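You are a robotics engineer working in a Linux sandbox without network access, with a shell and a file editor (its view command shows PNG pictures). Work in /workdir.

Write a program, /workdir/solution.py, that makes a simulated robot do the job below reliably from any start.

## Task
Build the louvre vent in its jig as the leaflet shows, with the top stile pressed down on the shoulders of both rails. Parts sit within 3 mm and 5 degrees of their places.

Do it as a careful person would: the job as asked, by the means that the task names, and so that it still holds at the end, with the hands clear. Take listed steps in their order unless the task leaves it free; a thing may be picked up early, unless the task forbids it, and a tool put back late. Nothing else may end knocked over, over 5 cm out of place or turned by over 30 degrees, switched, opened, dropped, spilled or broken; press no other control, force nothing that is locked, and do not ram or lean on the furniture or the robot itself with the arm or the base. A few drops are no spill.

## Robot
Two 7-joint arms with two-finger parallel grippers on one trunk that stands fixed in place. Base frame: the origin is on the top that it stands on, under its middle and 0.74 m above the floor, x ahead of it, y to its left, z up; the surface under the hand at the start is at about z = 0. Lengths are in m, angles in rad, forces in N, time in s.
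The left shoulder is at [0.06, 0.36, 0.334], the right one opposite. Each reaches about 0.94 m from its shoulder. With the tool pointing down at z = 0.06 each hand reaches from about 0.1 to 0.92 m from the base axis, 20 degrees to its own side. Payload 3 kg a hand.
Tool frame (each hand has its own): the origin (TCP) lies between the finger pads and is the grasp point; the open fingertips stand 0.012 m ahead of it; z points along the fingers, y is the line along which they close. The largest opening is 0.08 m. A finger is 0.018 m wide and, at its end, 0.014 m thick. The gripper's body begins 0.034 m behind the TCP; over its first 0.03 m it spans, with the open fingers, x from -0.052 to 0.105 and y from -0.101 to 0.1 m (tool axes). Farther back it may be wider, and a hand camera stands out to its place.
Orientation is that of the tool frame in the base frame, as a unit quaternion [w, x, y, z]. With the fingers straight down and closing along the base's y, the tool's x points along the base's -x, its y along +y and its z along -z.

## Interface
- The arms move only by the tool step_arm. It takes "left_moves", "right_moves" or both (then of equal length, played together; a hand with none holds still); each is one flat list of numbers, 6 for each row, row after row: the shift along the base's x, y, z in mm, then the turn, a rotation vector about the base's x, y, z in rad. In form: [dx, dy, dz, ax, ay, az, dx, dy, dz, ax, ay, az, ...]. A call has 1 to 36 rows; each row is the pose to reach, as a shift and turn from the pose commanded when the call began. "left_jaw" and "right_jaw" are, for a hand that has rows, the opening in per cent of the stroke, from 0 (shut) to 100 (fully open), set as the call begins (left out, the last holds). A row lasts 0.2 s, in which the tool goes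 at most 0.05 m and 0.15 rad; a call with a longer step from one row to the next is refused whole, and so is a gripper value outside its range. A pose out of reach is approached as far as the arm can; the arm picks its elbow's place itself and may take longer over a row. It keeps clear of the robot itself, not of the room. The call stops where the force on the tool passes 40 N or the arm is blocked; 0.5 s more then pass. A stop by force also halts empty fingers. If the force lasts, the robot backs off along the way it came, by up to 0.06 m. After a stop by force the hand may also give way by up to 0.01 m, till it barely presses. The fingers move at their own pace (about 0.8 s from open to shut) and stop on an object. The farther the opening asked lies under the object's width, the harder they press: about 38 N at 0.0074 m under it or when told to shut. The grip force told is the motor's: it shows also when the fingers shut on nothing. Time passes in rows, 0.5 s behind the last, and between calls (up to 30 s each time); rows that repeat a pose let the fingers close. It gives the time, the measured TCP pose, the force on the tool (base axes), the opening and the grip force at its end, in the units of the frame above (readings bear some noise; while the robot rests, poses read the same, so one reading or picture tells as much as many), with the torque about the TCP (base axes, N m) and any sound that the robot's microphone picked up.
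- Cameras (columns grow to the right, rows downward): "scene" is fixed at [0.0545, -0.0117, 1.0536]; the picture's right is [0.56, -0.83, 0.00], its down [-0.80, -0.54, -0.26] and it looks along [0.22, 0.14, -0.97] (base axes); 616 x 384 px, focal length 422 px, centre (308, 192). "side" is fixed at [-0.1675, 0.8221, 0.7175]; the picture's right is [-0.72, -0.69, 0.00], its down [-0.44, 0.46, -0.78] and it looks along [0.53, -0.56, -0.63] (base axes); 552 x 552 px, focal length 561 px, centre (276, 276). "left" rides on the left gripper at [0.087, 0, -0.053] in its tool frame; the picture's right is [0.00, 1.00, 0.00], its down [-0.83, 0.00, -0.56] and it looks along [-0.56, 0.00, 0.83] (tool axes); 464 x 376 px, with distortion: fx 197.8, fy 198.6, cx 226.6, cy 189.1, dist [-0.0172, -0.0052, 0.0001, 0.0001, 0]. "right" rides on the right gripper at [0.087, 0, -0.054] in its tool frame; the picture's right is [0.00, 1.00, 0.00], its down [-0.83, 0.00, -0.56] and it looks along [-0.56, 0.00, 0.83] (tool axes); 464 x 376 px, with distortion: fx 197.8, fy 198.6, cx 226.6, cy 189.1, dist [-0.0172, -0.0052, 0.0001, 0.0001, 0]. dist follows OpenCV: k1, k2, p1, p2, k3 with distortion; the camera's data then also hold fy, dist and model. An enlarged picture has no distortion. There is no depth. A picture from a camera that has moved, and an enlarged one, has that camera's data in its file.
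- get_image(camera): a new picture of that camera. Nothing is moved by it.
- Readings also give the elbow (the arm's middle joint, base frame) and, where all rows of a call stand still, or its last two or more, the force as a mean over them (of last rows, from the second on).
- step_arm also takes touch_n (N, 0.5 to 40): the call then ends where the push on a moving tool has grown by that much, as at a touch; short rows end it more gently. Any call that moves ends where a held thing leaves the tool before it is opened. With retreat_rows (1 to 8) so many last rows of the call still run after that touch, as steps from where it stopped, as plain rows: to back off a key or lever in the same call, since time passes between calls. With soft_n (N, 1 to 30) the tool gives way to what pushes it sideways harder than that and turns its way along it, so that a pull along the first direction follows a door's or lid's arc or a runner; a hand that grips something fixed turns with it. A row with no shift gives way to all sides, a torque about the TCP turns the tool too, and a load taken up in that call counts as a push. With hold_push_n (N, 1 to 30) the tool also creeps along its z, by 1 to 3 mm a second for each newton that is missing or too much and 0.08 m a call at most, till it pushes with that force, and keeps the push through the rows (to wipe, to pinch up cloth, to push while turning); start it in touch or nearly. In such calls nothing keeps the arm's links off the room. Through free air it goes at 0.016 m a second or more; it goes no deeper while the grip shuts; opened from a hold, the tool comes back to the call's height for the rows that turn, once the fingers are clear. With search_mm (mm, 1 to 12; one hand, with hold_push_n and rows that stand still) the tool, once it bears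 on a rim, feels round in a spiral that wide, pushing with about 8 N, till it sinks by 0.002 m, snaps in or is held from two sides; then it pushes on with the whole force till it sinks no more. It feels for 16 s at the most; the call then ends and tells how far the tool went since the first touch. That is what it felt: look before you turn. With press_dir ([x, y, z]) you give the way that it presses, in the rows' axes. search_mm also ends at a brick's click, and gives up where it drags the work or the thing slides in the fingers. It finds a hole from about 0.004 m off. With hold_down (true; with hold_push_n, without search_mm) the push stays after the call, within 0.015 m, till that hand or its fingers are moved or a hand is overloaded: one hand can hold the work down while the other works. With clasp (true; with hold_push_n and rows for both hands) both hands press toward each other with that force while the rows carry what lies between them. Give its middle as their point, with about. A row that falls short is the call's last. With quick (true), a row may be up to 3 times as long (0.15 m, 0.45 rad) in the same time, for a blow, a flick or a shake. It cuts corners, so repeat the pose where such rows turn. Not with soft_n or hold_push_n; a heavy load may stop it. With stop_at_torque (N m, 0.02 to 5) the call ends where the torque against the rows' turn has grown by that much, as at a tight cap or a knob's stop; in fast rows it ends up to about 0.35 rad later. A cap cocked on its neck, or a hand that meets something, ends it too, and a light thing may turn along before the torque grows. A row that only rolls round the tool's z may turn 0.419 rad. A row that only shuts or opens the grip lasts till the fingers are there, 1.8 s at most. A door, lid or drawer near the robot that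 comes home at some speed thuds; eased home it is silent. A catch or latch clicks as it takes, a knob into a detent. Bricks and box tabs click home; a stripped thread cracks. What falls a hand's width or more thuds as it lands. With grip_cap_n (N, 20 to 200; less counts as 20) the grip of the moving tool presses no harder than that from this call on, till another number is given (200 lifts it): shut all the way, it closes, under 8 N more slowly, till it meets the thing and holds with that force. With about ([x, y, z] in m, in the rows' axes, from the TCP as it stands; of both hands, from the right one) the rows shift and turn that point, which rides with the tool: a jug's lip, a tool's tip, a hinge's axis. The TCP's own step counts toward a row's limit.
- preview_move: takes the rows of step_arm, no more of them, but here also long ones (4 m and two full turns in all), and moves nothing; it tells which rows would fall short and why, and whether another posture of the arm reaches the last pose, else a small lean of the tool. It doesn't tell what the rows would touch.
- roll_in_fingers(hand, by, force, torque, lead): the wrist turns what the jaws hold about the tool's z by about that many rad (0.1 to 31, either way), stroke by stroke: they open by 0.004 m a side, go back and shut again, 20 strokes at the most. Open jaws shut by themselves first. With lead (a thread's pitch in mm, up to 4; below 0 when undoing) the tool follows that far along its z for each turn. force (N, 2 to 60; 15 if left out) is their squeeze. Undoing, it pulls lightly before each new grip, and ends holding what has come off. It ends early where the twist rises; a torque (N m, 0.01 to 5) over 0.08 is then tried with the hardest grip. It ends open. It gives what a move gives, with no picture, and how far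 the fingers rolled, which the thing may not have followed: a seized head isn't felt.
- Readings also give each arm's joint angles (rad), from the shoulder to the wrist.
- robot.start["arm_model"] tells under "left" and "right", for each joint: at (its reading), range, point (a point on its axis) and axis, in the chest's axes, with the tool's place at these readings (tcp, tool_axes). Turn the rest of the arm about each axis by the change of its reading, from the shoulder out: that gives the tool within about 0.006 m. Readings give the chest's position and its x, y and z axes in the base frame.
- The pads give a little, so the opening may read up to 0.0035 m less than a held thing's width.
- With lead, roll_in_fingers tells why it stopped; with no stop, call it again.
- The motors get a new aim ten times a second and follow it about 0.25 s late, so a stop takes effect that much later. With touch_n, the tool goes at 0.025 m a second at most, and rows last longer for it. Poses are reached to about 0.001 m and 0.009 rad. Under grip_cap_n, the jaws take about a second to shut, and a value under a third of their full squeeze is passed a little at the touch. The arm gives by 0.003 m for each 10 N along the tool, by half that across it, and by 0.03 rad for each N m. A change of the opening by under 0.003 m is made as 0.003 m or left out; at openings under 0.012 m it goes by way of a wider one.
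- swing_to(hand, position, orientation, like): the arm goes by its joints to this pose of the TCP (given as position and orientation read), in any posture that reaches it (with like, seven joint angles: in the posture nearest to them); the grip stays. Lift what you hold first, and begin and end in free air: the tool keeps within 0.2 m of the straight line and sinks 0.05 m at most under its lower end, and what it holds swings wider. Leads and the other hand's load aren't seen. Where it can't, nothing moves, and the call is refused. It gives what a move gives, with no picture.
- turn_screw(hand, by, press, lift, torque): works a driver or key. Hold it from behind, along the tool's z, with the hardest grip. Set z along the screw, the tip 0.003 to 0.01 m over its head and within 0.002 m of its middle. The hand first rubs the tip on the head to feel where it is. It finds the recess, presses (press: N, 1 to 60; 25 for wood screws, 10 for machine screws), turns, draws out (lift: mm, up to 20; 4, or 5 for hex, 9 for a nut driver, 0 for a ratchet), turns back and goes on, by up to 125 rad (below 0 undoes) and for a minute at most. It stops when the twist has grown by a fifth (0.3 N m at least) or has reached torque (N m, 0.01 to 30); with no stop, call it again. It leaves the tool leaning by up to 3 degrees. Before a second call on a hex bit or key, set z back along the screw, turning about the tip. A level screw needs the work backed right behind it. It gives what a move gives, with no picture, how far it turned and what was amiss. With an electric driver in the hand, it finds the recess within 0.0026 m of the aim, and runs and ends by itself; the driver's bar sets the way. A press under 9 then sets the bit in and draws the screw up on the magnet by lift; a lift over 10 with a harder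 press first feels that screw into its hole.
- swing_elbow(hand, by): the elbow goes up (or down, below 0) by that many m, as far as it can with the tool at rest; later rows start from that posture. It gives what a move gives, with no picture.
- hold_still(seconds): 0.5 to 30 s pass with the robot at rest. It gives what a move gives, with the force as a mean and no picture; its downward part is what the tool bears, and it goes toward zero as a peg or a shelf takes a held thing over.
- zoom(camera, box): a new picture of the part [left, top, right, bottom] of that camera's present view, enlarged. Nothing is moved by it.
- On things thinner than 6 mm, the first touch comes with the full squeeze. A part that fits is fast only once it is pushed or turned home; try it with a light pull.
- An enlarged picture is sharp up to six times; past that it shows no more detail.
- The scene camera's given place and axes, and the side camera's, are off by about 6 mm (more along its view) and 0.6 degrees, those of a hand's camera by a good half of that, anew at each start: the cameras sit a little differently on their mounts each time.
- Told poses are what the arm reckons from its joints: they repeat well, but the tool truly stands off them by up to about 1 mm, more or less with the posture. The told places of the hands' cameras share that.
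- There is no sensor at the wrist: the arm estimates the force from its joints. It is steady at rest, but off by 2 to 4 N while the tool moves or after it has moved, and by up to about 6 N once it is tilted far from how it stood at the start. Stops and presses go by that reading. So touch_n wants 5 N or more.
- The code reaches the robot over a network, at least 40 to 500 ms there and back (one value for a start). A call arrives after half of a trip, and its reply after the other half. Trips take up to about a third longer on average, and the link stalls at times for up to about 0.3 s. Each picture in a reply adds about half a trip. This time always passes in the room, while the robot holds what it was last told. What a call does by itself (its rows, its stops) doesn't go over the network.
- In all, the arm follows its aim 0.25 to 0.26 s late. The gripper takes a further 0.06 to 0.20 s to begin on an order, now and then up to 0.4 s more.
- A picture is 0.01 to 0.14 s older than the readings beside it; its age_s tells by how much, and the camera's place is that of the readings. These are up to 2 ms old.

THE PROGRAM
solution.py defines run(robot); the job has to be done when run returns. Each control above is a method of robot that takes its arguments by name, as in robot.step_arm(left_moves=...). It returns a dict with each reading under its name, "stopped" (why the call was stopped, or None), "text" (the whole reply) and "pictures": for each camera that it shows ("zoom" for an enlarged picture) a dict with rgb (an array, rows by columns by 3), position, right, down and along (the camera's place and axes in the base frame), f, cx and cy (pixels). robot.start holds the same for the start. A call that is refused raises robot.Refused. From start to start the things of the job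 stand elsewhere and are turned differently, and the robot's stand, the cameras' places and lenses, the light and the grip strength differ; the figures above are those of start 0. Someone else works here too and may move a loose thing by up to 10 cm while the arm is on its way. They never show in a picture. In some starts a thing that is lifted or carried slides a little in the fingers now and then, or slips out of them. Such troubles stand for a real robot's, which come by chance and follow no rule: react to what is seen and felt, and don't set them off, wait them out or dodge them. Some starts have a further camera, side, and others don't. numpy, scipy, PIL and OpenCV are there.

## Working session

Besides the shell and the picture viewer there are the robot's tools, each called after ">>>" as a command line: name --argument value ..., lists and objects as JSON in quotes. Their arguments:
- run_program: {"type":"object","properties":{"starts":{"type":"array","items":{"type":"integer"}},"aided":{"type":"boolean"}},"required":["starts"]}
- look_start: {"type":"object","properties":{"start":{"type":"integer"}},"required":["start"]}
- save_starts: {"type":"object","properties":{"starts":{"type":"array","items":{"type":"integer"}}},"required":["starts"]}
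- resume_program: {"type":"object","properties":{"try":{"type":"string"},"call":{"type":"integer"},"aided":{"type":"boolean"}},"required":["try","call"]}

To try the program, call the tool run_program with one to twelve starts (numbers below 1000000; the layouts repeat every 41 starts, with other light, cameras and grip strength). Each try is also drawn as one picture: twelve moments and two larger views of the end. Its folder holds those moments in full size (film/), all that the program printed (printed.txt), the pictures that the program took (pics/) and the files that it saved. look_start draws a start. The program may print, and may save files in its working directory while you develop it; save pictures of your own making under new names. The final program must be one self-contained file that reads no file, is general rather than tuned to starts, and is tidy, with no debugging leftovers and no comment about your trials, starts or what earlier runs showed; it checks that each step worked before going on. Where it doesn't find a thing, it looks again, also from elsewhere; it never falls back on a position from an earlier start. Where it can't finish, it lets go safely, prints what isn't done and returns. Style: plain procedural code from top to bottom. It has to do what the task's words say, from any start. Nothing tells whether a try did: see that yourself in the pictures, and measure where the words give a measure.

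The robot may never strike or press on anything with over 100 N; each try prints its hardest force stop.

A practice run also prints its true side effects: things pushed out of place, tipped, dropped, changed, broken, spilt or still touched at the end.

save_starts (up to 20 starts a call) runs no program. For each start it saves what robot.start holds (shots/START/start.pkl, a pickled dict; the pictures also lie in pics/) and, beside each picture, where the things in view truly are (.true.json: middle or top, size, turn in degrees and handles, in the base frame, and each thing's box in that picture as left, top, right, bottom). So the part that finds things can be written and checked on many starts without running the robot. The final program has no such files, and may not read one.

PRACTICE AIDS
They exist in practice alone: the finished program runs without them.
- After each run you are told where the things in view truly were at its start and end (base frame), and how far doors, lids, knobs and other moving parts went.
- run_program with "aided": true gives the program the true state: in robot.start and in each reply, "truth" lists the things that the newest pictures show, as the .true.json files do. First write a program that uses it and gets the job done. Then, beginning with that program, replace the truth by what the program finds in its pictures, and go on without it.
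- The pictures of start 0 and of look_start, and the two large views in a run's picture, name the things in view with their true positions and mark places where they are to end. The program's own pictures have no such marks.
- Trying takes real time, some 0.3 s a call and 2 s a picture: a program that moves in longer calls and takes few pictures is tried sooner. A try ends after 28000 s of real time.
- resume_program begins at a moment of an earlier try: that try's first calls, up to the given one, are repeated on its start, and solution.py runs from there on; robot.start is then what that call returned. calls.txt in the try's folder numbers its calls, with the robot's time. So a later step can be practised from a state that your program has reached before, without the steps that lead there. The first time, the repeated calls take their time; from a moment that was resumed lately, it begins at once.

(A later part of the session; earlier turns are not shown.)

```bash
cd /workdir; cat src/a_geom.py src/b_kit.py src/c_arm.py
```

```text
"""Builds the louvre vent in its jig: bottom stile, six slats, two rails, top stile.

The hand cameras find each thing by its colour and measure it by laying a model on its edges.
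Every grip and way is planned against boxes that stand for the things and the robot.
"""
import itertools

import cv2
import numpy as np
from scipy.ndimage import minimum_filter
from scipy.optimize import least_squares
from scipy.spatial.transform import Rotation

MM = 0.001
DEG = np.pi / 180
X, Y, Z = np.eye(3)


class Record:
    """A bundle of named values."""

    def __init__(self, **fields):
        self.__dict__.update(fields)


class Setback(Exception):
    """A step did not work out."""


# ---------------------------------------------------------------- poses (4 x 4 matrices, singly or in arrays)

def pose(position=(0, 0, 0), axes=np.eye(3)):
    T = np.zeros(np.broadcast_shapes(np.shape(position)[:-1], np.shape(axes)[:-2]) + (4, 4))
    T[..., :3, :3], T[..., :3, 3], T[..., 3, 3] = axes, position, 1
    return T


def rotation(vector):
    return Rotation.from_rotvec(np.reshape(vector, (-1, 3))).as_matrix().reshape(np.shape(vector)[:-1] + (3, 3))


def shift(x=0.0, y=0.0, z=0.0):
    return pose(np.stack(np.broadcast_arrays(x, y, z), -1))


def turn(axis, angle):
    return pose(axes=rotation(np.multiply.outer(angle, axis)))


def flat(x, y, z, yaw):
    return shift(x, y, z) @ turn(Z, yaw)


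def inv(T):
    return np.linalg.inv(T)


def apply(T, points):
    return np.asarray(points, float) @ T[..., :3, :3].swapaxes(-1,
                                                               -2) + (T[:3, 3] if T.ndim == 2 else T[..., None, :3, 3])


def difference(A, B):
    """Shift and rotation vector, in base axes, that lead from pose A to pose B."""
    way = B[..., :3, 3] - A[..., :3, 3]
    twist = Rotation.from_matrix((B[..., :3, :3] @ A[..., :3, :3].swapaxes(-1, -2)).reshape(-1, 3, 3)).as_rotvec()
    return np.concatenate([way, twist.reshape(way.shape)], -1)


def moved(T, six):
    """Pose T shifted, and turned about its own origin, in base axes."""
    return pose(T[..., :3, 3] + six[..., :3], rotation(six[..., 3:]) @ T[..., :3, :3])


def raised(T, height):
    return shift(z=height) @ T


def length(v):
    return np.linalg.norm(v, axis=-1)


def unit(v):
    return v / length(v)[..., None]


def dot(a, b):
    return np.sum(a * b, axis=-1)


def axes_along(z, near_y):
    """Axes with this z, and y as near as can be to the given direction."""
    x = unit(np.cross(near_y, z))
    return np.stack([x, np.cross(unit(z), x), unit(z)], -1)


# ---------------------------------------------------------------- boxes: poses with half sizes and a rounding in the last row

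FAR = 0.03


def box(T, half, rounding=0.0):
    return np.vstack([T[:3], np.r_[half, rounding]])


def block(x, y, z, rounding=0.0):
    limits = np.array([x, y, z])
    return box(pose(limits.mean(1)), np.ptp(limits, axis=1) / 2, rounding)


def rod(start, end, radius):
    way = np.subtract(end, start)
    return box(pose(start + way / 2, axes_along(way, np.array([0.36, 0.48, 0.8]))), (0, 0, length(way) / 2), radius)


def carried(T, boxes):
    """The boxes in the base frame when their own frame is at T."""
    result = T[..., None, :, :3] @ boxes[..., :3, :]
    result[..., :3, 3] += T[..., None, :3, 3]
    result[..., 3, :] = boxes[..., 3, :]
    return result


def clearance(bodies, obstacles):
    """The least distance between two sets of boxes, up to FAR; below 0 where they overlap."""
    A, B = np.broadcast_arrays(bodies[..., :, None, :, :], obstacles[..., None, :, :, :])
    offset = np.einsum("...i,...ij->...j", A[..., :3, 3] - B[..., :3, 3], B[..., :3, :3])
    size = (length(bodies[..., 3, :3]) + bodies[..., 3, 3])[..., None] + B[..., 3, 3]
    near = length(np.maximum(np.abs(offset) - B[..., 3, :3], 0)) - size < FAR
    A, B, offset = A[near], B[near], offset[near]
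    edges = A[:, :3, :3].swapaxes(1, 2) @ B[:, :3, :3]
    on_a = offset
    for _ in range(3):
        on_b = np.clip(on_a, -B[:, 3, :3], B[:, 3, :3])
        on_a = offset + np.einsum("ni,nij->nj",
                                  np.clip(dot(edges, (on_b - offset)[:, None]), -A[:, 3, :3], A[:, 3, :3]), edges)
    crossed = np.cross(edges[:, :, None], np.eye(3)).reshape(-1, 9, 3)
    axes = unit(np.concatenate([np.broadcast_to(np.eye(3), edges.shape), edges, crossed, (on_a - on_b)[:, None]], 1)
                + 1e-9)
    apart = np.abs(axes @ offset[..., None]) - np.abs(axes) @ B[:, 3, :3, None] - np.abs(axes @ edges.swapaxes(1, 2)) @ A[:, 3, :3, None]
    gaps = np.full(near.shape, FAR)
    gaps[near] = apart.max((1, 2)) - A[:, 3, 3] - B[:, 3, 3]
    return gaps.min((-1, -2), initial=FAR)


def hidden(points, eye, boxes):
    """Which points have a box between them and the eye."""
    result = np.zeros(len(points), bool)
    for cover in boxes:
        start, half = (points - cover[:3, 3]) @ cover[:3, :3], cover[3, :3] + cover[3, 3]
        way = (eye - points) @ cover[:3, :3] + 1e-12
        one, other = (-half - start) / way, (half - start) / way
        near, far = np.minimum(one, other).max(1), np.maximum(one, other).min(1)
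        result |= (near < far) & (far > 0.004) & (near < 1)
    return result


# ---------------------------------------------------------------- the kit, measured in mm

CORNERS = np.array([[1, 1], [-1, 1], [-1, -1], [1, -1]])
SIDES = np.array([[0, 1, 0], [-1, 0, 0], [0, -1, 0], [1, 0, 0]])


def ring(z, half_x, half_y):
    return np.c_[CORNERS * [half_x, half_y], np.full(4, z)] * MM


def solid_edges(sections):
    """Edges (start, end, normals of both faces) of a stack of rectangles (z, half x, half y)."""
    rings = [ring(*section) for section in sections]
    faces = [[-Z] * 4]
    for low, high in zip(rings, rings[1:]):
        faces.append([unit(np.cross(low[(k + 1) % 4] - low[k], high[k] - low[k])) for k in range(4)])
    faces.append([Z] * 4)
    edges = []
    for i, k in itertools.product(range(len(rings)), range(4)):
        edges.append([rings[i][k], rings[i][(k + 1) % 4], faces[i][k], faces[i + 1][k]])
        if i:
            edges.append([rings[i - 1][k], rings[i][k], faces[i][k - 1], faces[i][k]])
    return np.array(edges)


def hole_edges(mouth, half_x, half_y):
    """Rim and throat of a chamfered hole that opens along the z of the pose 'mouth'."""
    rim, throat = ring(0, half_x + 2, half_y + 2), ring(-2, half_x, half_y)
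    edges = []
    for k in range(4):
        slope = unit(Z - SIDES[k])
        edges.append([rim[k], rim[(k + 1) % 4], Z, slope])
        edges.append([throat[k], throat[(k + 1) % 4], slope, -SIDES[k]])
    edges = np.array(edges) @ mouth[:3, :3].T
    edges[:, :2] += mouth[:3, 3]
    return edges


def grips(closing, approach, width, face, depths, offsets, tilts):
    """Rows of (tool pose in the part's frame, width, cost) for fingers that reach 'depth' past a face of the part."""
    found = []
    for side, flip, depth, offset, tilt in itertools.product((1, -1), (1, -1), depths, offsets, tilts):
        tip = 12 * np.cos(tilt * DEG) + 9 * np.sin(abs(tilt) * DEG)
        position = np.cross(closing, approach) * offset - side * approach * (face - depth + tip)
        cost = abs(tilt) / 40 + abs(offset) / 80 + 0.4 * (max(depths) - depth) / max(depths)
        found.append((pose(position * MM, axes_along(side * approach, flip * closing)) @ turn(Y, tilt * DEG),
                      width * MM, cost))
    return found


def shape(name, colour, solids, holes=(), holds=()):
    """A model of convex solids, with holes (mouth, half x, half y) in the first of them, and the grips that hold it."""
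    groups = [solid_edges(sections) for sections in solids] + [hole_edges(*hole) for hole in holes]
    counts = [len(group) for group in groups]
    boxes = []
    for sections in solids:
        z, half_x, half_y = np.array(sections).T * MM
        boxes.append(box(shift(z=(z[0] + z[-1]) / 2), (half_x.max(), half_y.max(), (z[-1] - z[0]) / 2)))
    model = Record(name=name, colour=colour, edges=np.concatenate(groups), boxes=np.array(boxes),
                   owner=np.repeat(list(range(len(solids))) + [0] * len(holes), counts),
                   hollow=np.repeat(np.arange(len(groups)) >= len(solids), counts))
    model.half = np.abs(model.edges[:, 0]).max(0)
    model.rest = turn(Y, np.pi / 2) if model.half.argmax() == 2 else np.eye(4)
    model.grips, model.widths, model.grip_costs = [np.array([hold[k] for hold in holds]) for k in range(3)]
    return model


def mirrored(sections):
    return [(-z, half_x, half_y) for z, half_x, half_y in sections[::-1]]


TILTS = (0, -15, 15, -30, 30, -45, 45)
SLOTS = [flat((k - 2.5) * 30 * MM, 0, 12 * MM, 45 * DEG) for k in range(6)]
MORTISES = [shift(side * 112 * MM, 0, 12 * MM) for side in (-1, 1)]
RACK_SLOTS = [shift(x * MM, y * MM, 33 * MM) for x in (-42.3, 42.3) for y in (-52.3, 0, 52.3)]
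STILE_HOLES = [(slot, 14.1, 3.1) for slot in SLOTS] + [(mortise, 10.1, 6.1) for mortise in MORTISES]
TENON = [(55, 10, 6), (75.8, 10, 6), (79, 7.7, 3.7)]
SLAT_END = [(76.5, 14, 3), (79, 12.3, 1.25)]

STILE = shape("stile", "wood", [[(-12, 130, 17), (12, 130, 17)]],
              STILE_HOLES + [(turn(Y, np.pi) @ mouth @ turn(Z, -2 * np.arctan2(mouth[1, 0], mouth[0, 0])), a, b)
                             for mouth, a, b in STILE_HOLES],
              grips(Y, Z, 34, 12, (10, 18), (0, -30, 30, -70, 70, -110, 110), TILTS[:5])
              + grips(Z, Y, 24, 17, (22,), (0, -60, 60, -90, 90), TILTS[:5]))
RAIL = shape("rail", "wood", [[(-55, 18, 17), (55, 18, 17)], TENON, mirrored(TENON)], (),
             grips(Y, Z, 12, 79, (22,), (0,), TILTS) + grips(X, Z, 20, 79, (20,), (-5, 5), TILTS)
             + grips(X, Y, 36, 17, (18, 28), (0, -20, 20, -40, 40), TILTS)
             + grips(Y, X, 34, 18, (18, 28), (0, -20, 20, -40, 40), TILTS))
SLAT = shape("slat", "slat", [mirrored(SLAT_END) + SLAT_END], (),
             grips(Y, Z, 6, 79, (20,), (0, -4, 4), TILTS)
             + grips(X, Z, 28, 79, (20,), (0,), TILTS[:3])
             + grips(X, Y, 28, 3, (5.2, 12), (0, -25, 25, -45, 45, -65, 65), TILTS[:3])
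             + grips(Y, X, 6, 14, (22,), (0, -25, 25, -45, 45, -65, 65), TILTS))
JIG = shape("jig", "green", [[(0, 155, 35), (23.7, 155, 35)]], [(shift(z=23.7 * MM), 130.5, 17.5)])
RACK = shape("slat rack", "green", [[(0, 70.5, 70.5), (33, 70.5, 70.5)]])
STAND = shape("rail stand", "green", [[(0, 28, 65), (30, 28, 65)]],
              [(shift(0, y * MM, 30 * MM), 10.2, 6.3) for y in (-40, 40)])
LEAFLET = shape("leaflet", "paper", [[(-2, 148.5, 210), (0, 148.5, 210)]])
LEAFLET.rest = shift(z=8 * MM) @ turn(Y, -60 * DEG) @ shift(148.5 * MM)
LEAFLET.boxes = np.array([block((-0.158, 0.152), (-0.216, 0.216), (-0.17, 0.002))])
JIG.boxes = np.array([JIG.boxes[0], block((-0.176, 0.176), (-0.011, 0.011), (0, 0.005))])
RACK.boxes = np.array([RACK.boxes[0], block((-0.011, 0.011), (-0.092, 0.092), (0, 0.005))])
STAND.boxes = np.array([STAND.boxes[0], block((-0.011, 0.011), (-0.086, 0.086), (0, 0.005))])

HALF_TURNS = np.array([np.eye(4), turn(Z, np.pi), turn(X, np.pi), turn(Y, np.pi)])
STILE.symmetries, RAIL.symmetries, SLAT.symmetries = HALF_TURNS[:2], HALF_TURNS, HALF_TURNS
KIT = {JIG: 1, RACK: 1, STAND: 1, SLAT: 6, LEAFLET: 1, STILE: 2, RAIL: 2}


# ---------------------------------------------------------------- the robot's shape and kinematics

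MOUNT = pose((0.087, 0, -0.0535), axes_along(np.array([-0.562, 0, 0.827]), -X))
GRIPPER = np.array([block((-0.009, 0.009), (0, 0.014), (-0.006, 0.012)),
                    block((-0.009, 0.009), (-0.014, 0), (-0.006, 0.012)),
                    block((-0.0105, 0.0105), (0.002, 0.021), (-0.034, -0.012)),
                    block((-0.0105, 0.0105), (-0.021, -0.002), (-0.034, -0.012)),
                    block((-0.022, 0.022), (-0.101, 0.101), (-0.1, -0.036), 0.006),
                    block((-0.052, 0), (-0.02, 0.02), (-0.1, -0.04), 0.006),
                    block((0, 0.115), (-0.022, 0.022), (-0.1, -0.037), 0.006)])
TABLE = block((-1, 2), (-2, 2), (-1, 0))[None]
CAMERA_POST = np.array([rod((0, 0, 0), (0, 0, 0.045), 0.052), block((-0.13, 0.07), (-0.03, 0.03), (0.08, 0.125)),
                        rod((-0.005, 0, 0.1), (-0.2, 0, 1), 0.028)])
OUT_OF_BOUNDS = np.array([block((-1, -0.38), (-2, 2), (0, 2)), block((1, 2), (-2, 2), (0, 2)),
                          block((-1, 2), (0.92, 2), (0, 2)),
                          block((-1, 2), (-2, -0.92), (0, 2)), block((-1, 2), (-2, -0.62), (0, 0.3))])
PARK = np.array([0.85, -1.21, -0.87, 2.11, -0.44, 1.98, -1.39])
MIDWAY = np.array([0, -0.6, 0, 2.15, 0, 1.8, -2.05])


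def read_arm(start, name):
    """The arm's joint axes and links, in the posture of its model."""
    model, chest = start["arm_model"][name], np.array(start["chest position"])
    axes, points = unit(np.array(model["axis"])), np.array(model["point"]) + chest
    twists = np.zeros((7, 4, 4))
    twists[:, :3, :3], twists[:, :3, 3] = np.cross(np.eye(3), axes[:, None]), np.cross(points, axes)
    tool = pose(model["tcp"] + chest, Rotation.from_matrix(np.array(model["tool_axes"]).T).as_matrix())
    shoulder, _, upper, elbow, wrist, _, flange = points
    forearm = unit(axes[4] * dot(axes[4], wrist - elbow))
    bulge = axes[5] * np.sign(axes[5] @ np.cross(forearm, Z) * shoulder[1])
    links = [(2, shoulder - 0.07 * axes[1], shoulder + 0.07 * axes[1], 0.065), (3, shoulder, upper, 0.07),
             (4, elbow - 0.055 * axes[3], elbow + 0.055 * axes[3], 0.07), (5, wrist - 0.38 * forearm, wrist, 0.065),
             (5, wrist - 0.2 * forearm + 0.05 * bulge, wrist + 0.075 * bulge, 0.055),
             (6, wrist, flange, 0.06), (7, *apply(tool, [(0, 0, -0.24), (0, 0, -0.13)]), 0.055),
             (7, *apply(tool, [(0, -0.06, -0.125), (0, 0.06, -0.125)]), 0.04)]
    foot = shoulder * [1, 1, 0]
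    return Record(name=name, at=np.array(model["at"]), range=np.array(model["range"]),
                  axes=axes, points=points, twists=twists, tool=tool,
                  link_numbers=[link[0] for link in links], links=np.array([rod(*link[1:]) for link in links]),
                  base=np.array([rod(foot, shoulder, 0.08), box(pose(foot + [-0.07, 0, 0]), (0.09, 0.11, 0.07))]),
                  keep_out=rod(foot, shoulder, 0.095), lens=start["pictures"][name], white=None,
                  correction=np.eye(4), parked_correction=np.eye(4), load=None, grip=None, width=0.0, trail=[])


def joint_motion(arm, k, reading):
    """How joint k moves what lies beyond it."""
    angle, twist = (reading - arm.at[k])[..., None, None], arm.twists[k]
    return np.eye(4) + np.sin(angle) * twist + (1 - np.cos(angle)) * (twist @ twist)


def link_motions(arm, joints):
    """How the base and the seven links have moved."""
    motions = [np.broadcast_to(np.eye(4), joints.shape[:-1] + (4, 4))]
    for k in range(7):
        motions.append(motions[-1] @ joint_motion(arm, k, joints[..., k]))
    return np.stack(motions, -3)


def tool_at(arm, joints):
    return link_motions(arm, joints)[..., 7, :, :] @ arm.tool


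def link_boxes(arm, joints):
    return carried(link_motions(arm, joints)[..., arm.link_numbers, :, :], arm.links[:, None])[..., 0, :, :]


def gripper_boxes(tool, opening):
    boxes = np.tile(GRIPPER, np.shape(opening) + (1, 1, 1))
    boxes[..., :4, 1, 3] += np.multiply.outer(opening, [0.5, -0.5, 0.5, -0.5])
    return carried(tool, boxes)


def angle_about(axis, a, b):
    """The turn about the axis that brings vector a toward vector b."""
    return np.arctan2(dot(axis, np.cross(a, b)), dot(a, b) - dot(axis, a) * dot(axis, b))


def angle_for_product(axis, a, b, product, sign):
    """The turn of vector a about the axis after which its scalar product with b has this value."""
    fixed = dot(axis, a) * dot(axis, b)
    cosine = (product - fixed) / np.hypot(dot(a, b) - fixed, dot(axis, np.cross(a, b)))
    return angle_about(axis, a, b) + sign * np.arccos(np.where(np.abs(cosine) <= 1, cosine, np.nan))


def postures(arm, goals):
    """All joint solutions (goals, postures, 7) for evenly spread angles of the last joint; NaN where there is none."""
    axes, (low, high) = arm.axes, arm.range.T
    shoulder, elbow, wrist = arm.points[[0, 3, 4]]
    last, wrist_side, shoulder_side = np.array(list(itertools.product(np.linspace(low[6] + 0.1, high[6] - 0.1, 48), (1, -1), (1, -1)))).T

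    def reading(k, change):
        return (arm.at[k] + change - low[k]) % (2 * np.pi) + low[k]

    def turned(k, value):
        return joint_motion(arm, k, value)[..., :3, :3]

    def times(matrix, vector):
        return (matrix @ vector[..., None])[..., 0]

    link6 = (goals @ inv(arm.tool))[:, None] @ joint_motion(arm, 6, 2 * arm.at[6] - last)
    span = link6[..., :3, :3] @ wrist + link6[..., :3, 3] - shoulder
    forearm, upper = wrist - elbow, shoulder - elbow
    q4 = reading(3, angle_for_product(axes[3], forearm, upper,
                                      (forearm @ forearm + upper @ upper - dot(span, span)) / 2, -1))
    span4 = forearm - times(turned(3, q4).swapaxes(-1, -2), upper)
    span6 = times(link6[..., :3, :3].swapaxes(-1, -2), span)
    q6 = reading(5, angle_for_product(axes[5], span6, axes[4], span4 @ axes[4], wrist_side))
    q5 = reading(4, angle_about(axes[4], times(turned(5, q6), span6), span4))
    link3 = link6[..., :3, :3] @ (turned(3, q4) @ turned(4, q5) @ turned(5, q6)).swapaxes(-1, -2)
    q2 = reading(1, angle_for_product(axes[1], axes[2], axes[0], link3 @ axes[2] @ axes[0], shoulder_side))
    q1 = reading(0, angle_about(axes[0], turned(1, q2) @ axes[2], link3 @ axes[2]))
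    q3 = reading(2, angle_about(axes[2], axes[1], (turned(0, q1) @ turned(1, q2)).swapaxes(-1, -2) @ link3 @ axes[1]))
    return np.stack([q1, q2, q3, q4, q5, q6, np.broadcast_to(last, q1.shape)], -1)


def follow(arm, joints, goals):
    """The joints after the tool has gone straight to the goals with the least motion; NaN where it cannot."""
    valid = np.isfinite(joints).all(-1)
    joints = np.where(valid[..., None], joints, arm.at)
    for _ in range(6):
        motions = link_motions(arm, joints)
        tool = motions[..., 7, :, :] @ arm.tool
        axes = dot(motions[..., :7, :3, :3], arm.axes[:, None])
        points = dot(motions[..., :7, :3, :3], arm.points[:, None]) + motions[..., :7, :3, 3]
        effect = np.concatenate([np.cross(axes, tool[..., None, :3, 3] - points), axes], -1)
        error = difference(tool, goals)
        step = effect @ np.linalg.solve(effect.swapaxes(-1, -2) @ effect + 1e-5 * np.eye(6), error[..., None])
        joints = joints + np.clip(step[..., 0], -0.3, 0.3)
    return np.where((valid & (length(error) < MM))[..., None], joints, np.nan)


def strain(arm, joints):
    """A cost that grows as the joints near their ends or leave the plain posture; infinite where they cannot be."""
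    low, high = arm.range.T
    spare = np.minimum(joints - low - [0, 0, 0, 0.5, 0, 0, 0], high - joints)
    cost = np.sum(0.012 / np.maximum(spare, 0.01) ** 2, -1) + joints ** 2 @ [0.05, 0, 0.1, 0, 0.1, 0, 0]
    return np.where(spare.min(-1) > 0.07, cost, np.inf)
```

```bash
cd /workdir; cat src/d_plan.py
```

```text
# ---------------------------------------------------------------- planning

BACK_OFF = 0.07
LIFT = 0.06
HOVER = 0.015
LEAN = 33 * DEG
LYING_THINGS = block((-1, 2), (-2, 2), (-1, 0.038))[None]


def boxes_of(things):
    return np.concatenate([np.zeros((0, 4, 4))] + [carried(thing.pose, thing.model.boxes) for thing in things])


def work_area(job):
    """Two opposite corners of the part of the table, round the jig, over which things are handled."""
    return job.jig.pose[:3, 3] + [[-0.08, -0.4, 0], [0.24, 0.4, 0]]


def obstacles_for(job, arm, without=None):
    """What stands in this arm's way while the other one is parked; the table comes first."""
    things = [thing for thing in job.things if thing is not without]
    return np.concatenate([TABLE, CAMERA_POST, OUT_OF_BOUNDS, boxes_of(things),
                           arm.other.base, link_boxes(arm.other, PARK)[:2]])


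def body_clearance(arm, joints, hand, obstacles):
    """Room between the arm's links and the obstacles, and between the arm's own parts. 'hand' holds boxes in the tool frame."""
    links, hand = link_boxes(arm, joints), carried(tool_at(arm, joints), hand)
    own = np.concatenate([np.broadcast_to(arm.base, joints.shape[:-1] + arm.base.shape), links[..., :4, :, :]], -3)
    return np.minimum.reduce([clearance(links, obstacles), clearance(links[..., 3:, :, :], own[..., :3, :, :]),
                              clearance(hand, own), clearance(hand, np.array([arm.keep_out, arm.other.keep_out]))])


def crowding(gap, least=0.0):
    """A cost for little room, infinite for too little."""
    return np.where(gap > least, 1.5 * np.exp(-np.maximum(gap - least, 0) / 0.006), np.inf)


def along(paths, steps=4):
    """More poses between those of each path."""
    share = np.arange(steps)[:, None] / steps
    between = moved(paths[:, :-1, None], share * difference(paths[:, :-1], paths[:, 1:])[:, :, None])
    return np.concatenate([between.reshape(len(paths), steps * (paths.shape[1] - 1), 4, 4), paths[:, -1:]], 1)


def add_postures(job, arm, paths, costs, obstacles, most=150):
    """Finds the best posture for each of the cheapest tool paths. Gives the whole costs, and the joints along each path.

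    The longer a step has been tried in vain, the more chance is mixed into the costs, so that other ways get their turn.
    """
    def effort(joints):
        result = strain(arm, joints)
        good = np.isfinite(result)
        result[good] += crowding(body_clearance(arm, joints[good], GRIPPER[4:], obstacles), 0.008)
        return np.where(good, result + 0.1 * np.abs(joints - arm.joints).max(-1), np.inf)

    def best_of(joints, ratings, ranks):
        return np.take_along_axis(joints, np.argsort(ratings, 1)[:, ranks, None], 1)

    costs = costs + min(job.chance, 5) * job.random.random(len(costs))
    total, joints = np.full(len(paths), np.inf), np.full(paths.shape[:2] + (7,), np.nan)
    chosen = np.argsort(costs)[:min(most, np.isfinite(costs).sum())]
    if len(chosen):
        tried = postures(arm, paths[chosen, 1])
        tried = best_of(tried, strain(arm, tried), np.r_[0:12, 12:48:2])
        tried = best_of(tried, effort(tried), [0, 1, 3, 7])
        tried = [follow(arm, tried, paths[chosen, :1]), tried]
        for k in range(2, paths.shape[1]):
            tried.append(follow(arm, tried[-1], paths[chosen, k, None]))
        tried = np.stack(tried, 2)
        efforts = effort(tried).max(2)
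        total[chosen], joints[chosen] = costs[chosen] + efforts.min(1), tried[np.arange(len(chosen)), efforts.argmin(1)]
    return total, joints


def plan_picks(job, arm, part, places, numbers, most=150):
    """For the part at these places and its grips of these numbers: the cost, the opening to come with and the joints to start from."""
    model, obstacles = part.model, obstacles_for(job, arm, part)
    tools = places @ model.grips[numbers]
    paths = np.stack([tools @ shift(z=-BACK_OFF), tools, raised(tools, LIFT)], 1)
    costs, openings = np.full(len(tools), np.inf), np.zeros(len(tools))
    usable = np.flatnonzero((tools[:, 2, 2] < -0.2) & (clearance(gripper_boxes(model.grips[numbers], model.widths[numbers] + 0.006), model.boxes) > 0.002))
    for spare, risk in ((0.018, 0.0), (0.012, 0.3), (0.007, 1.0)):
        opening = model.widths[numbers[usable]] + spare
        hands = gripper_boxes(along(paths[usable], 3), opening[:, None])
        cost = model.grip_costs[numbers[usable]] + risk + crowding(clearance(hands, obstacles[1:]).min(1))
        better = (cost < costs[usable]) & (clearance(hands[:, 3], TABLE) > 0)
        costs[usable[better]], openings[usable[better]] = cost[better], opening[better]
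    costs, joints = add_postures(job, arm, paths, costs + 1 + tools[:, 2, 2], obstacles, most)
    return Record(costs=costs, openings=openings, joints=joints[:, 0])


def plan_puts(job, arm, part, seats, depth, grips, widths, lean):
    """For each grip: the cost of lowering the part by 'depth' into the best seat, that seat, the way in and its first joints."""
    model, obstacles = part.model, obstacles_for(job, arm, part)
    seats = (seats[:, None] @ model.symmetries).reshape(-1, 4, 4)
    ways = 0.045 * SIDES
    hovers = np.repeat(raised(seats, depth + HOVER), len(ways), 0)
    entries = raised(hovers @ pose(np.tile(ways, (len(seats), 1))), 0.04 if depth < 0.02 else 0.005)
    seats = np.repeat(seats, len(ways), 0)
    entry_costs = crowding(clearance(carried(entries, model.boxes), obstacles), 0.012)
    entry_costs[clearance(carried(along(np.stack([entries, hovers], 1)), model.boxes),
                          obstacles).min(1) < 0.003] = np.inf

    upright = (seats[:, None] @ grips)[..., 2, 2]
    s, g = np.nonzero((upright < -np.cos(lean)) & np.isfinite(entry_costs)[:, None])
    plan = Record(costs=np.full(len(grips), np.inf), seats={}, entries={}, joints={})
    if len(s):
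        tools = seats[s] @ grips[g]
        paths = np.stack([entries[s] @ grips[g], hovers[s] @ grips[g], tools, tools @ shift(z=-0.05)], 1)
        gaps = clearance(gripper_boxes(paths, widths[g, None] + 0.004), obstacles)
        off_centre = length((tools - seats[s])[:, :2, 3])
        costs = entry_costs[s] + 0.5 * crowding(gaps.min(1), -0.002) + crowding(gaps[:, 0], 0.008) + 10 * (1 + upright[s, g]) + 15 * off_centre
        costs, joints = add_postures(job, arm, paths, costs, obstacles)
        for k in np.argsort(-costs):
            plan.costs[g[k]], plan.seats[g[k]], plan.entries[g[k]], plan.joints[g[k]] = costs[k], seats[s[k]], entries[s[k]], joints[k, 0]
    return plan


def plan_meeting(job, giver, part, given, taken):
    """Where one hand can pass the part to the other: the cost, and the joints that both start from."""
    model, arms, random = part.model, (giver, giver.other), job.random
    meetings = pose(random.uniform(*work_area(job) + np.outer((0.14, 0.4), Z), (20000, 3)),
                    Rotation.from_quat(random.normal(size=(20000, 4))).as_matrix())
    tools = [meetings @ given, meetings @ taken]
    wrists = [apply(tool, [(0, 0, -0.21)])[:, 0] for tool in tools]
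    over_work = np.exp(-(length((meetings - job.jig.pose)[:, :2, 3]) / 0.25) ** 2)
    costs = 6 * meetings[:, 2, 3] + 1.5 * over_work
    guess = costs + 8 * np.maximum(0.2 - (wrists[0] - wrists[1])[:, 1] * np.sign(giver.points[0, 1]), 0)
    for arm, tool, wrist in zip(arms, tools, wrists):
        guess += 60 * (length(wrist - arm.points[0])
                       - 0.52) ** 2 + 20 * np.maximum(0.24 - wrist[:, 2], 0) + 3 * np.maximum(tool[:, 2, 2], 0)
    chosen = np.argsort(guess)[:250]
    costs = costs[chosen] + crowding(clearance(carried(meetings[chosen], model.boxes), obstacles_for(job, giver, part)),
                                     0.02)
    joints = []
    for arm, tool, backs in zip(arms, tools, ((0, -BACK_OFF), (-BACK_OFF, 0))):
        paths, obstacles = tool[chosen, None] @ shift(z=np.array(backs)), obstacles_for(job, arm, part)
        costs = costs + crowding(clearance(gripper_boxes(paths, 0.06), obstacles).min(1), 0.02)
        costs, found = add_postures(job, arm, paths, costs, obstacles)
        joints.append(found)
    good = np.flatnonzero(np.isfinite(costs))
    giving, taking = joints[0][good, :, None], joints[1][good, None]
    for arm, these, those in ((arms[0], giving, taking), (arms[1], taking, giving)):
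        body = np.concatenate([link_boxes(arm.other, those), gripper_boxes(tool_at(arm.other, those), 0.06)], -3)
        costs[good] += crowding(clearance(link_boxes(arm, these), body).min((1, 2)), 0.008)
    best = np.argmin(costs)
    return Record(cost=costs[best], giver=joints[0][best, 0], taker=joints[1][best, 0])


def plan_transfer(job, part, step):
    """The cheapest way to bring the part into a seat of this step: with one hand, from hand to hand, or else there and back again."""
    model, holders = part.model, [arm for arm in job.arms if arm.load is part]
    grips = np.concatenate([model.grips, [arm.grip for arm in holders] or np.zeros((0, 4, 4))])
    widths, numbers = np.r_[model.widths, [arm.width for arm in holders]], np.arange(len(model.grips))
    puts = {arm: plan_puts(job, arm, part, step.seats, step.depth, grips, widths, LEAN) for arm in job.arms}
    if holders:
        picks = {arm: Record(costs=np.r_[numbers + np.inf, 0 if arm in holders else np.inf]) for arm in job.arms}
    else:
        picks = {arm: plan_picks(job, arm, part, part.pose, numbers) for arm in job.arms}

    def passing(given, onward):
        taken = np.argsort(onward + model.grip_costs)[:min(np.isfinite(onward).sum(), 60)]
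        hands = [gripper_boxes(grips[k], widths[k] + spare) for k, spare in ((given, 0.012), (taken, 0.024))]
        return taken, onward[taken] + model.grip_costs[taken] + 2 * crowding(clearance(hands[0][:, None], hands[1]), 0.012)

    direct = {arm: picks[arm].costs + puts[arm].costs for arm in job.arms}
    plans = [Record(cost=costs.min(), arm=arm, given=costs.argmin(), meeting=None) for arm, costs in direct.items()]
    onward = {arm: puts[arm].costs[numbers] for arm in job.arms}
    for _ in range(2):
        pairs = []
        for arm in job.arms:
            given = np.flatnonzero(np.isfinite(picks[arm].costs))
            taken, costs = passing(given, onward[arm.other])
            pairs += [(picks[arm].costs[given[i]] + costs[i, j], arm, given[i], taken[j])
                      for i, j in np.argwhere(np.isfinite(costs))]
        pairs.sort(key=lambda pair: pair[0])
        for cost, arm, given, taken in pairs[:8] + pairs[8::max(len(pairs) // 12, 1)]:
            if min(known.cost for known in plans) > cost + 8:
                meeting = plan_meeting(job, arm, part, grips[given], grips[taken])
                plans.append(Record(cost=cost + meeting.cost + 2, arm=arm, given=given, taken=taken, meeting=meeting))
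        best = min(plans, key=lambda known: known.cost)
        if np.isfinite(best.cost):
            best.picks, best.puts = picks[best.arm], puts[best.arm]
            return best
        onward = {arm: passing(numbers, onward[arm.other])[1].min(1, initial=np.inf) + 6 for arm in job.arms}
    return None


def ways_left(job, part, places, numbers, obstacles):
    """How far a lying part has yet to be drawn from each of these places, round the obstacles, till a hand has room for one of these grips."""
    model, steps = part.model, np.arange(-16, 17) * 0.012
    cells = shift(*np.meshgrid(steps, steps)) @ part.pose
    free = clearance(carried(raised(cells, 0.002), model.boxes), obstacles) > -0.003
    tight = np.concatenate([obstacles, [arm.keep_out for arm in job.arms]])
    room = np.max([clearance(gripper_boxes(cells @ model.grips[k], model.widths[k] + 0.018), tight) for k in numbers],
                  0)
    ways = 0.5 * length(cells[..., :3, 3] - work_area(job).mean(0)) + 15 * np.maximum(0.012 - room, 0)
    for _ in range(30):
        ways = np.where(free, np.minimum(ways, minimum_filter(ways, 3) + 0.012), np.inf)
    return (ways + 2 * length((cells - places[:, None, None])[..., :3, 3])).min((1, 2))


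def plan_drag(job, part, step):
    """How shut fingertips can draw a lying part to where it can be gripped, or nearer to such a place. None if they cannot."""
    model, lengthwise = part.model, np.argmax(part.model.half)
    obstacles = np.concatenate([obstacles_for(job, job.arms[0], part)[1:], job.arms[0].base])
    angles, distances = np.array(list(itertools.product(np.arange(0, 360, 22.5) * DEG, (0.02, 0.03, 0.04, 0.055, 0.075, 0.1, 0.14, 0.19)))).T
    slides = shift(distances * np.cos(angles), distances * np.sin(angles))
    ends = slides @ part.pose
    rubbing = clearance(carried(raised(along(np.stack([np.broadcast_to(part.pose, ends.shape), ends], 1), 10), 0.002),
                                model.boxes), obstacles)
    free = (rubbing.min(1) > np.minimum(rubbing[:, 0], 0.004)
            - 0.001) & np.all(np.abs(ends - job.jig.pose)[:, :2, 3] < [0.32, 0.52], 1)
    slides, ends = slides[free], ends[free]
    from_above = np.argsort(model.grip_costs + 12 * (part.pose @ model.grips)[:, 2, 2])[:12]
    if not len(ends) or abs(part.pose[2, lengthwise]) > 0.5:
        return None
    gripping = np.full(len(ends), 13.0)
    for arm in job.arms:
        puts = plan_puts(job, arm, part, step.seats, step.depth, model.grips[from_above],
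                         model.widths[from_above], LEAN)
        picks = plan_picks(job, arm, part, np.repeat(ends, len(from_above), 0), np.tile(from_above, len(ends)), 600)
        gripping = np.minimum(gripping, (picks.costs.reshape(len(ends), -1) + np.minimum(puts.costs, 5)).min(1))
    worth = gripping + 40 * ways_left(job, part, ends, from_above[:6], obstacles) + 6 * distances[free]

    shares, yaws, tilts = np.array(list(itertools.product((0, -0.3, 0.3, -0.6, 0.6), np.arange(0, 360, 22.5) * DEG, np.array(TILTS[:5]) * DEG))).T
    height = np.delete(np.abs(part.pose[2, :3]) * model.half,
                       lengthwise).sum() + 0.009 * np.abs(np.sin(tilts)) + 0.014 * abs(part.pose[2, lengthwise])
    spots = part.pose[:3, 3] + np.outer(shares * model.half[lengthwise],
                                        part.pose[:3, lengthwise]) + np.outer(height, Z)
    tools = pose(spots) @ turn(Z, yaws) @ turn(Y, np.pi + tilts) @ shift(z=-0.012)
    touches, best = np.stack([tools @ shift(z=-BACK_OFF), tools], 1), Record(cost=np.inf)
    for arm in job.arms:
        obstacles = obstacles_for(job, arm, part)

        def rated(paths, costs):
            gaps = clearance(gripper_boxes(along(paths, 3), 0.0), obstacles[1:]).min(1)
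            return add_postures(job, arm, paths, costs + crowding(gaps, 0.001), obstacles, 400)

        handling = 4 * np.abs(shares) + 3 * np.abs(tilts)
        t, s = np.array(list(itertools.product(np.argsort(rated(touches, handling)[0])[:12], range(len(slides))))).T
        costs, joints = rated(np.concatenate([touches[t], slides[s, None] @ touches[t, ::-1]], 1),
                              handling[t] + worth[s])
        n = costs.argmin()
        if costs[n] < best.cost:
            best = Record(cost=costs[n], arm=arm, joints=joints[n, 0],
                          spot=inv(part.pose) @ tools[t[n]], slide=slides[s[n]])
    return best if np.isfinite(best.cost) else None


def plan_press(job, part, spot):
    """The arm that presses on this spot of the part with shut fingertips, and its joints above the spot."""
    tools = pose(spot) @ turn(Z, np.arange(0, 360, 15) * DEG) @ turn(Y, np.pi) @ shift(z=-0.012)
    paths, plans = np.stack([raised(tools, 0.035), tools], 1), []
    for arm in job.arms:
        obstacles = obstacles_for(job, arm, part)
        costs, joints = add_postures(job, arm, paths, crowding(clearance(gripper_boxes(tools, 0.0), obstacles), -0.012),
                                     obstacles)
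        plans.append((costs.min() + np.abs(arm.other.joints - PARK).max(), arm, joints[costs.argmin(), 0]))
    cost, arm, joints = min(plans, key=lambda plan: plan[0])
    if not np.isfinite(cost):
        raise Setback(f"no hand can press on the {part.model.name}")
    return arm, joints


def plan_looks(job, arm, points, covers, distance, count):
    """Stations (cost, joints) from which the arm's camera sees the points, each from another side."""
    yaw, tilt, roll = job.random.uniform((-np.pi, 0, -np.pi), (np.pi, 45 * DEG, np.pi), (300, 3)).T
    cameras = pose(points.mean(0)) @ turn(Z, yaw) @ turn(X, np.pi + tilt) @ turn(Z, roll) @ shift(z=-distance) @ turn(X, -10 * DEG)
    tools, obstacles = cameras @ inv(MOUNT), obstacles_for(job, arm)
    blocked = hidden(np.tile(points, (len(tools), 1)), np.repeat(cameras[:, :3, 3], len(points), 0),
                     covers).reshape(len(tools), -1).mean(1)
    costs = 4 * blocked + 40 * np.maximum(0.1 - tools[:, 0, 3],
                                          0) + crowding(clearance(gripper_boxes(tools, 0.08), obstacles), 0.025)
    costs, joints = add_postures(job, arm, np.stack([tools, tools], 1), costs, obstacles, 100)
    stations, here = [], arm.joints
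    while len(stations) < count and np.isfinite(costs).any():
        best = np.argmin(costs + np.nan_to_num(0.5 * np.abs(joints[:, 0] - here).max(1)))
        here = joints[best, 0]
        stations.append((costs[best], here))
        costs = costs + 2 * np.exp(-(length(difference(cameras[best], cameras)[:, 3:]) / (60 * DEG)) ** 2)
        costs = costs + 3 * np.exp(-(length((cameras - cameras[best])[:, :3, 3]) / distance / (30 * DEG)) ** 2)
    return stations


def load_boxes(arm):
    """The hand and what it holds, in the tool frame."""
    hand = gripper_boxes(np.eye(4), arm.opening)
    return np.concatenate([hand, carried(inv(arm.grip), arm.load.model.boxes)]) if arm.load else hand


def plan_route(job, arm, goal):
    """Postures through which the arm gets to the goal joints by straight joint moves, clear of everything.

    Routes are grown from both ends till two meet: first upward and back along the arm's trail, then at random.
    A load stays low and over the work area, where it can be found again if it falls.
    """
    other, hand, random = arm.other, load_boxes(arm), job.random
    things = [thing for thing in job.things if thing is not arm.load and thing is not other.load]
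    obstacles = np.concatenate([LYING_THINGS, CAMERA_POST, OUT_OF_BOUNDS, boxes_of(things),
                                other.base, link_boxes(other, other.joints),
                                carried(tool_at(other, other.joints), load_boxes(other))])

    def room(joints):
        return np.minimum(clearance(carried(tool_at(arm, joints), hand), obstacles),
                          body_clearance(arm, joints, hand, obstacles))

    def advance(start, target):
        way = np.linspace(start, target, int(length(target - start) / 0.025) + 2)
        free = room(way) > np.minimum((end_gaps - 0.002 + 0.03 * length(way[:, None] - ends)).min(1),
                                      0.027 - 0.015 * leniency)
        if arm.load:
            places, marks = tool_at(arm, way)[:, :3, 3], np.r_[end_tools[:, :3, 3], [work_area(job).mean(0) + 0.22 * Z]]
            free &= np.maximum(marks.min(0) - places, places - marks.max(0)).max(1) < 0.04 + 0.4 * leniency ** 2
        return target if free.all() else way[max(free.argmin() - 2, 0)]

    def shortened(route):
        stops, kept = np.concatenate([np.linspace(a, b, 3, endpoint=False) for a, b in zip(route, route[1:])]
                                     + [route[-1:]]), [0]
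        while kept[-1] < len(stops) - 1:
            ahead = range(len(stops) - 1, kept[-1] + 1, -1)
            kept.append(next((k for k in ahead if np.all(advance(stops[kept[-1]], stops[k]) == stops[k])),
                             kept[-1] + 1))
        return stops[kept]

    ends = np.array([arm.joints, goal])
    end_tools, end_gaps, lifted = tool_at(arm, ends), room(ends), [ends]
    for height in (0.04, 0.08, 0.13, 0.19, 0.26):
        lifted.append(follow(arm, lifted[-1], raised(end_tools, height)))
    trees, hints = [[ends[:1]], [ends[1:]]], [[pair[0] for pair in lifted] + arm.trail, [pair[1] for pair in lifted]]
    for attempt, leniency in enumerate(np.linspace(0, 1, 700)):
        hint, side = divmod(attempt % 130, 2)
        if hint < len(hints[side]):
            target = hints[side][hint]
        elif attempt % 4 < 2:
            target = trees[side][random.integers(len(trees[side]))][-1] + random.normal(size=7) * 0.25
        else:
            target = random.dirichlet((1, 1, 0.7)) @ np.r_[ends,
                                                           [MIDWAY]] + random.normal(size=7) * random.uniform(0, 0.7)
        if np.isfinite(strain(arm, target)):
            for tree in (trees[side], trees[1 - side]):
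                route = min(tree, key=lambda route: length(route[-1] - target))
                target = advance(route[-1], target)
                tree.append(np.r_[route, [target]] if np.any(target != route[-1]) else route)
            if np.all(trees[0][-1][-1] == trees[1][-1][-1]):
                return shortened(shortened(np.r_[trees[1][-1], trees[0][-1][-2::-1]])[::-1])[1:]
    raise Setback(f"no free way for the {arm.name} arm")
```

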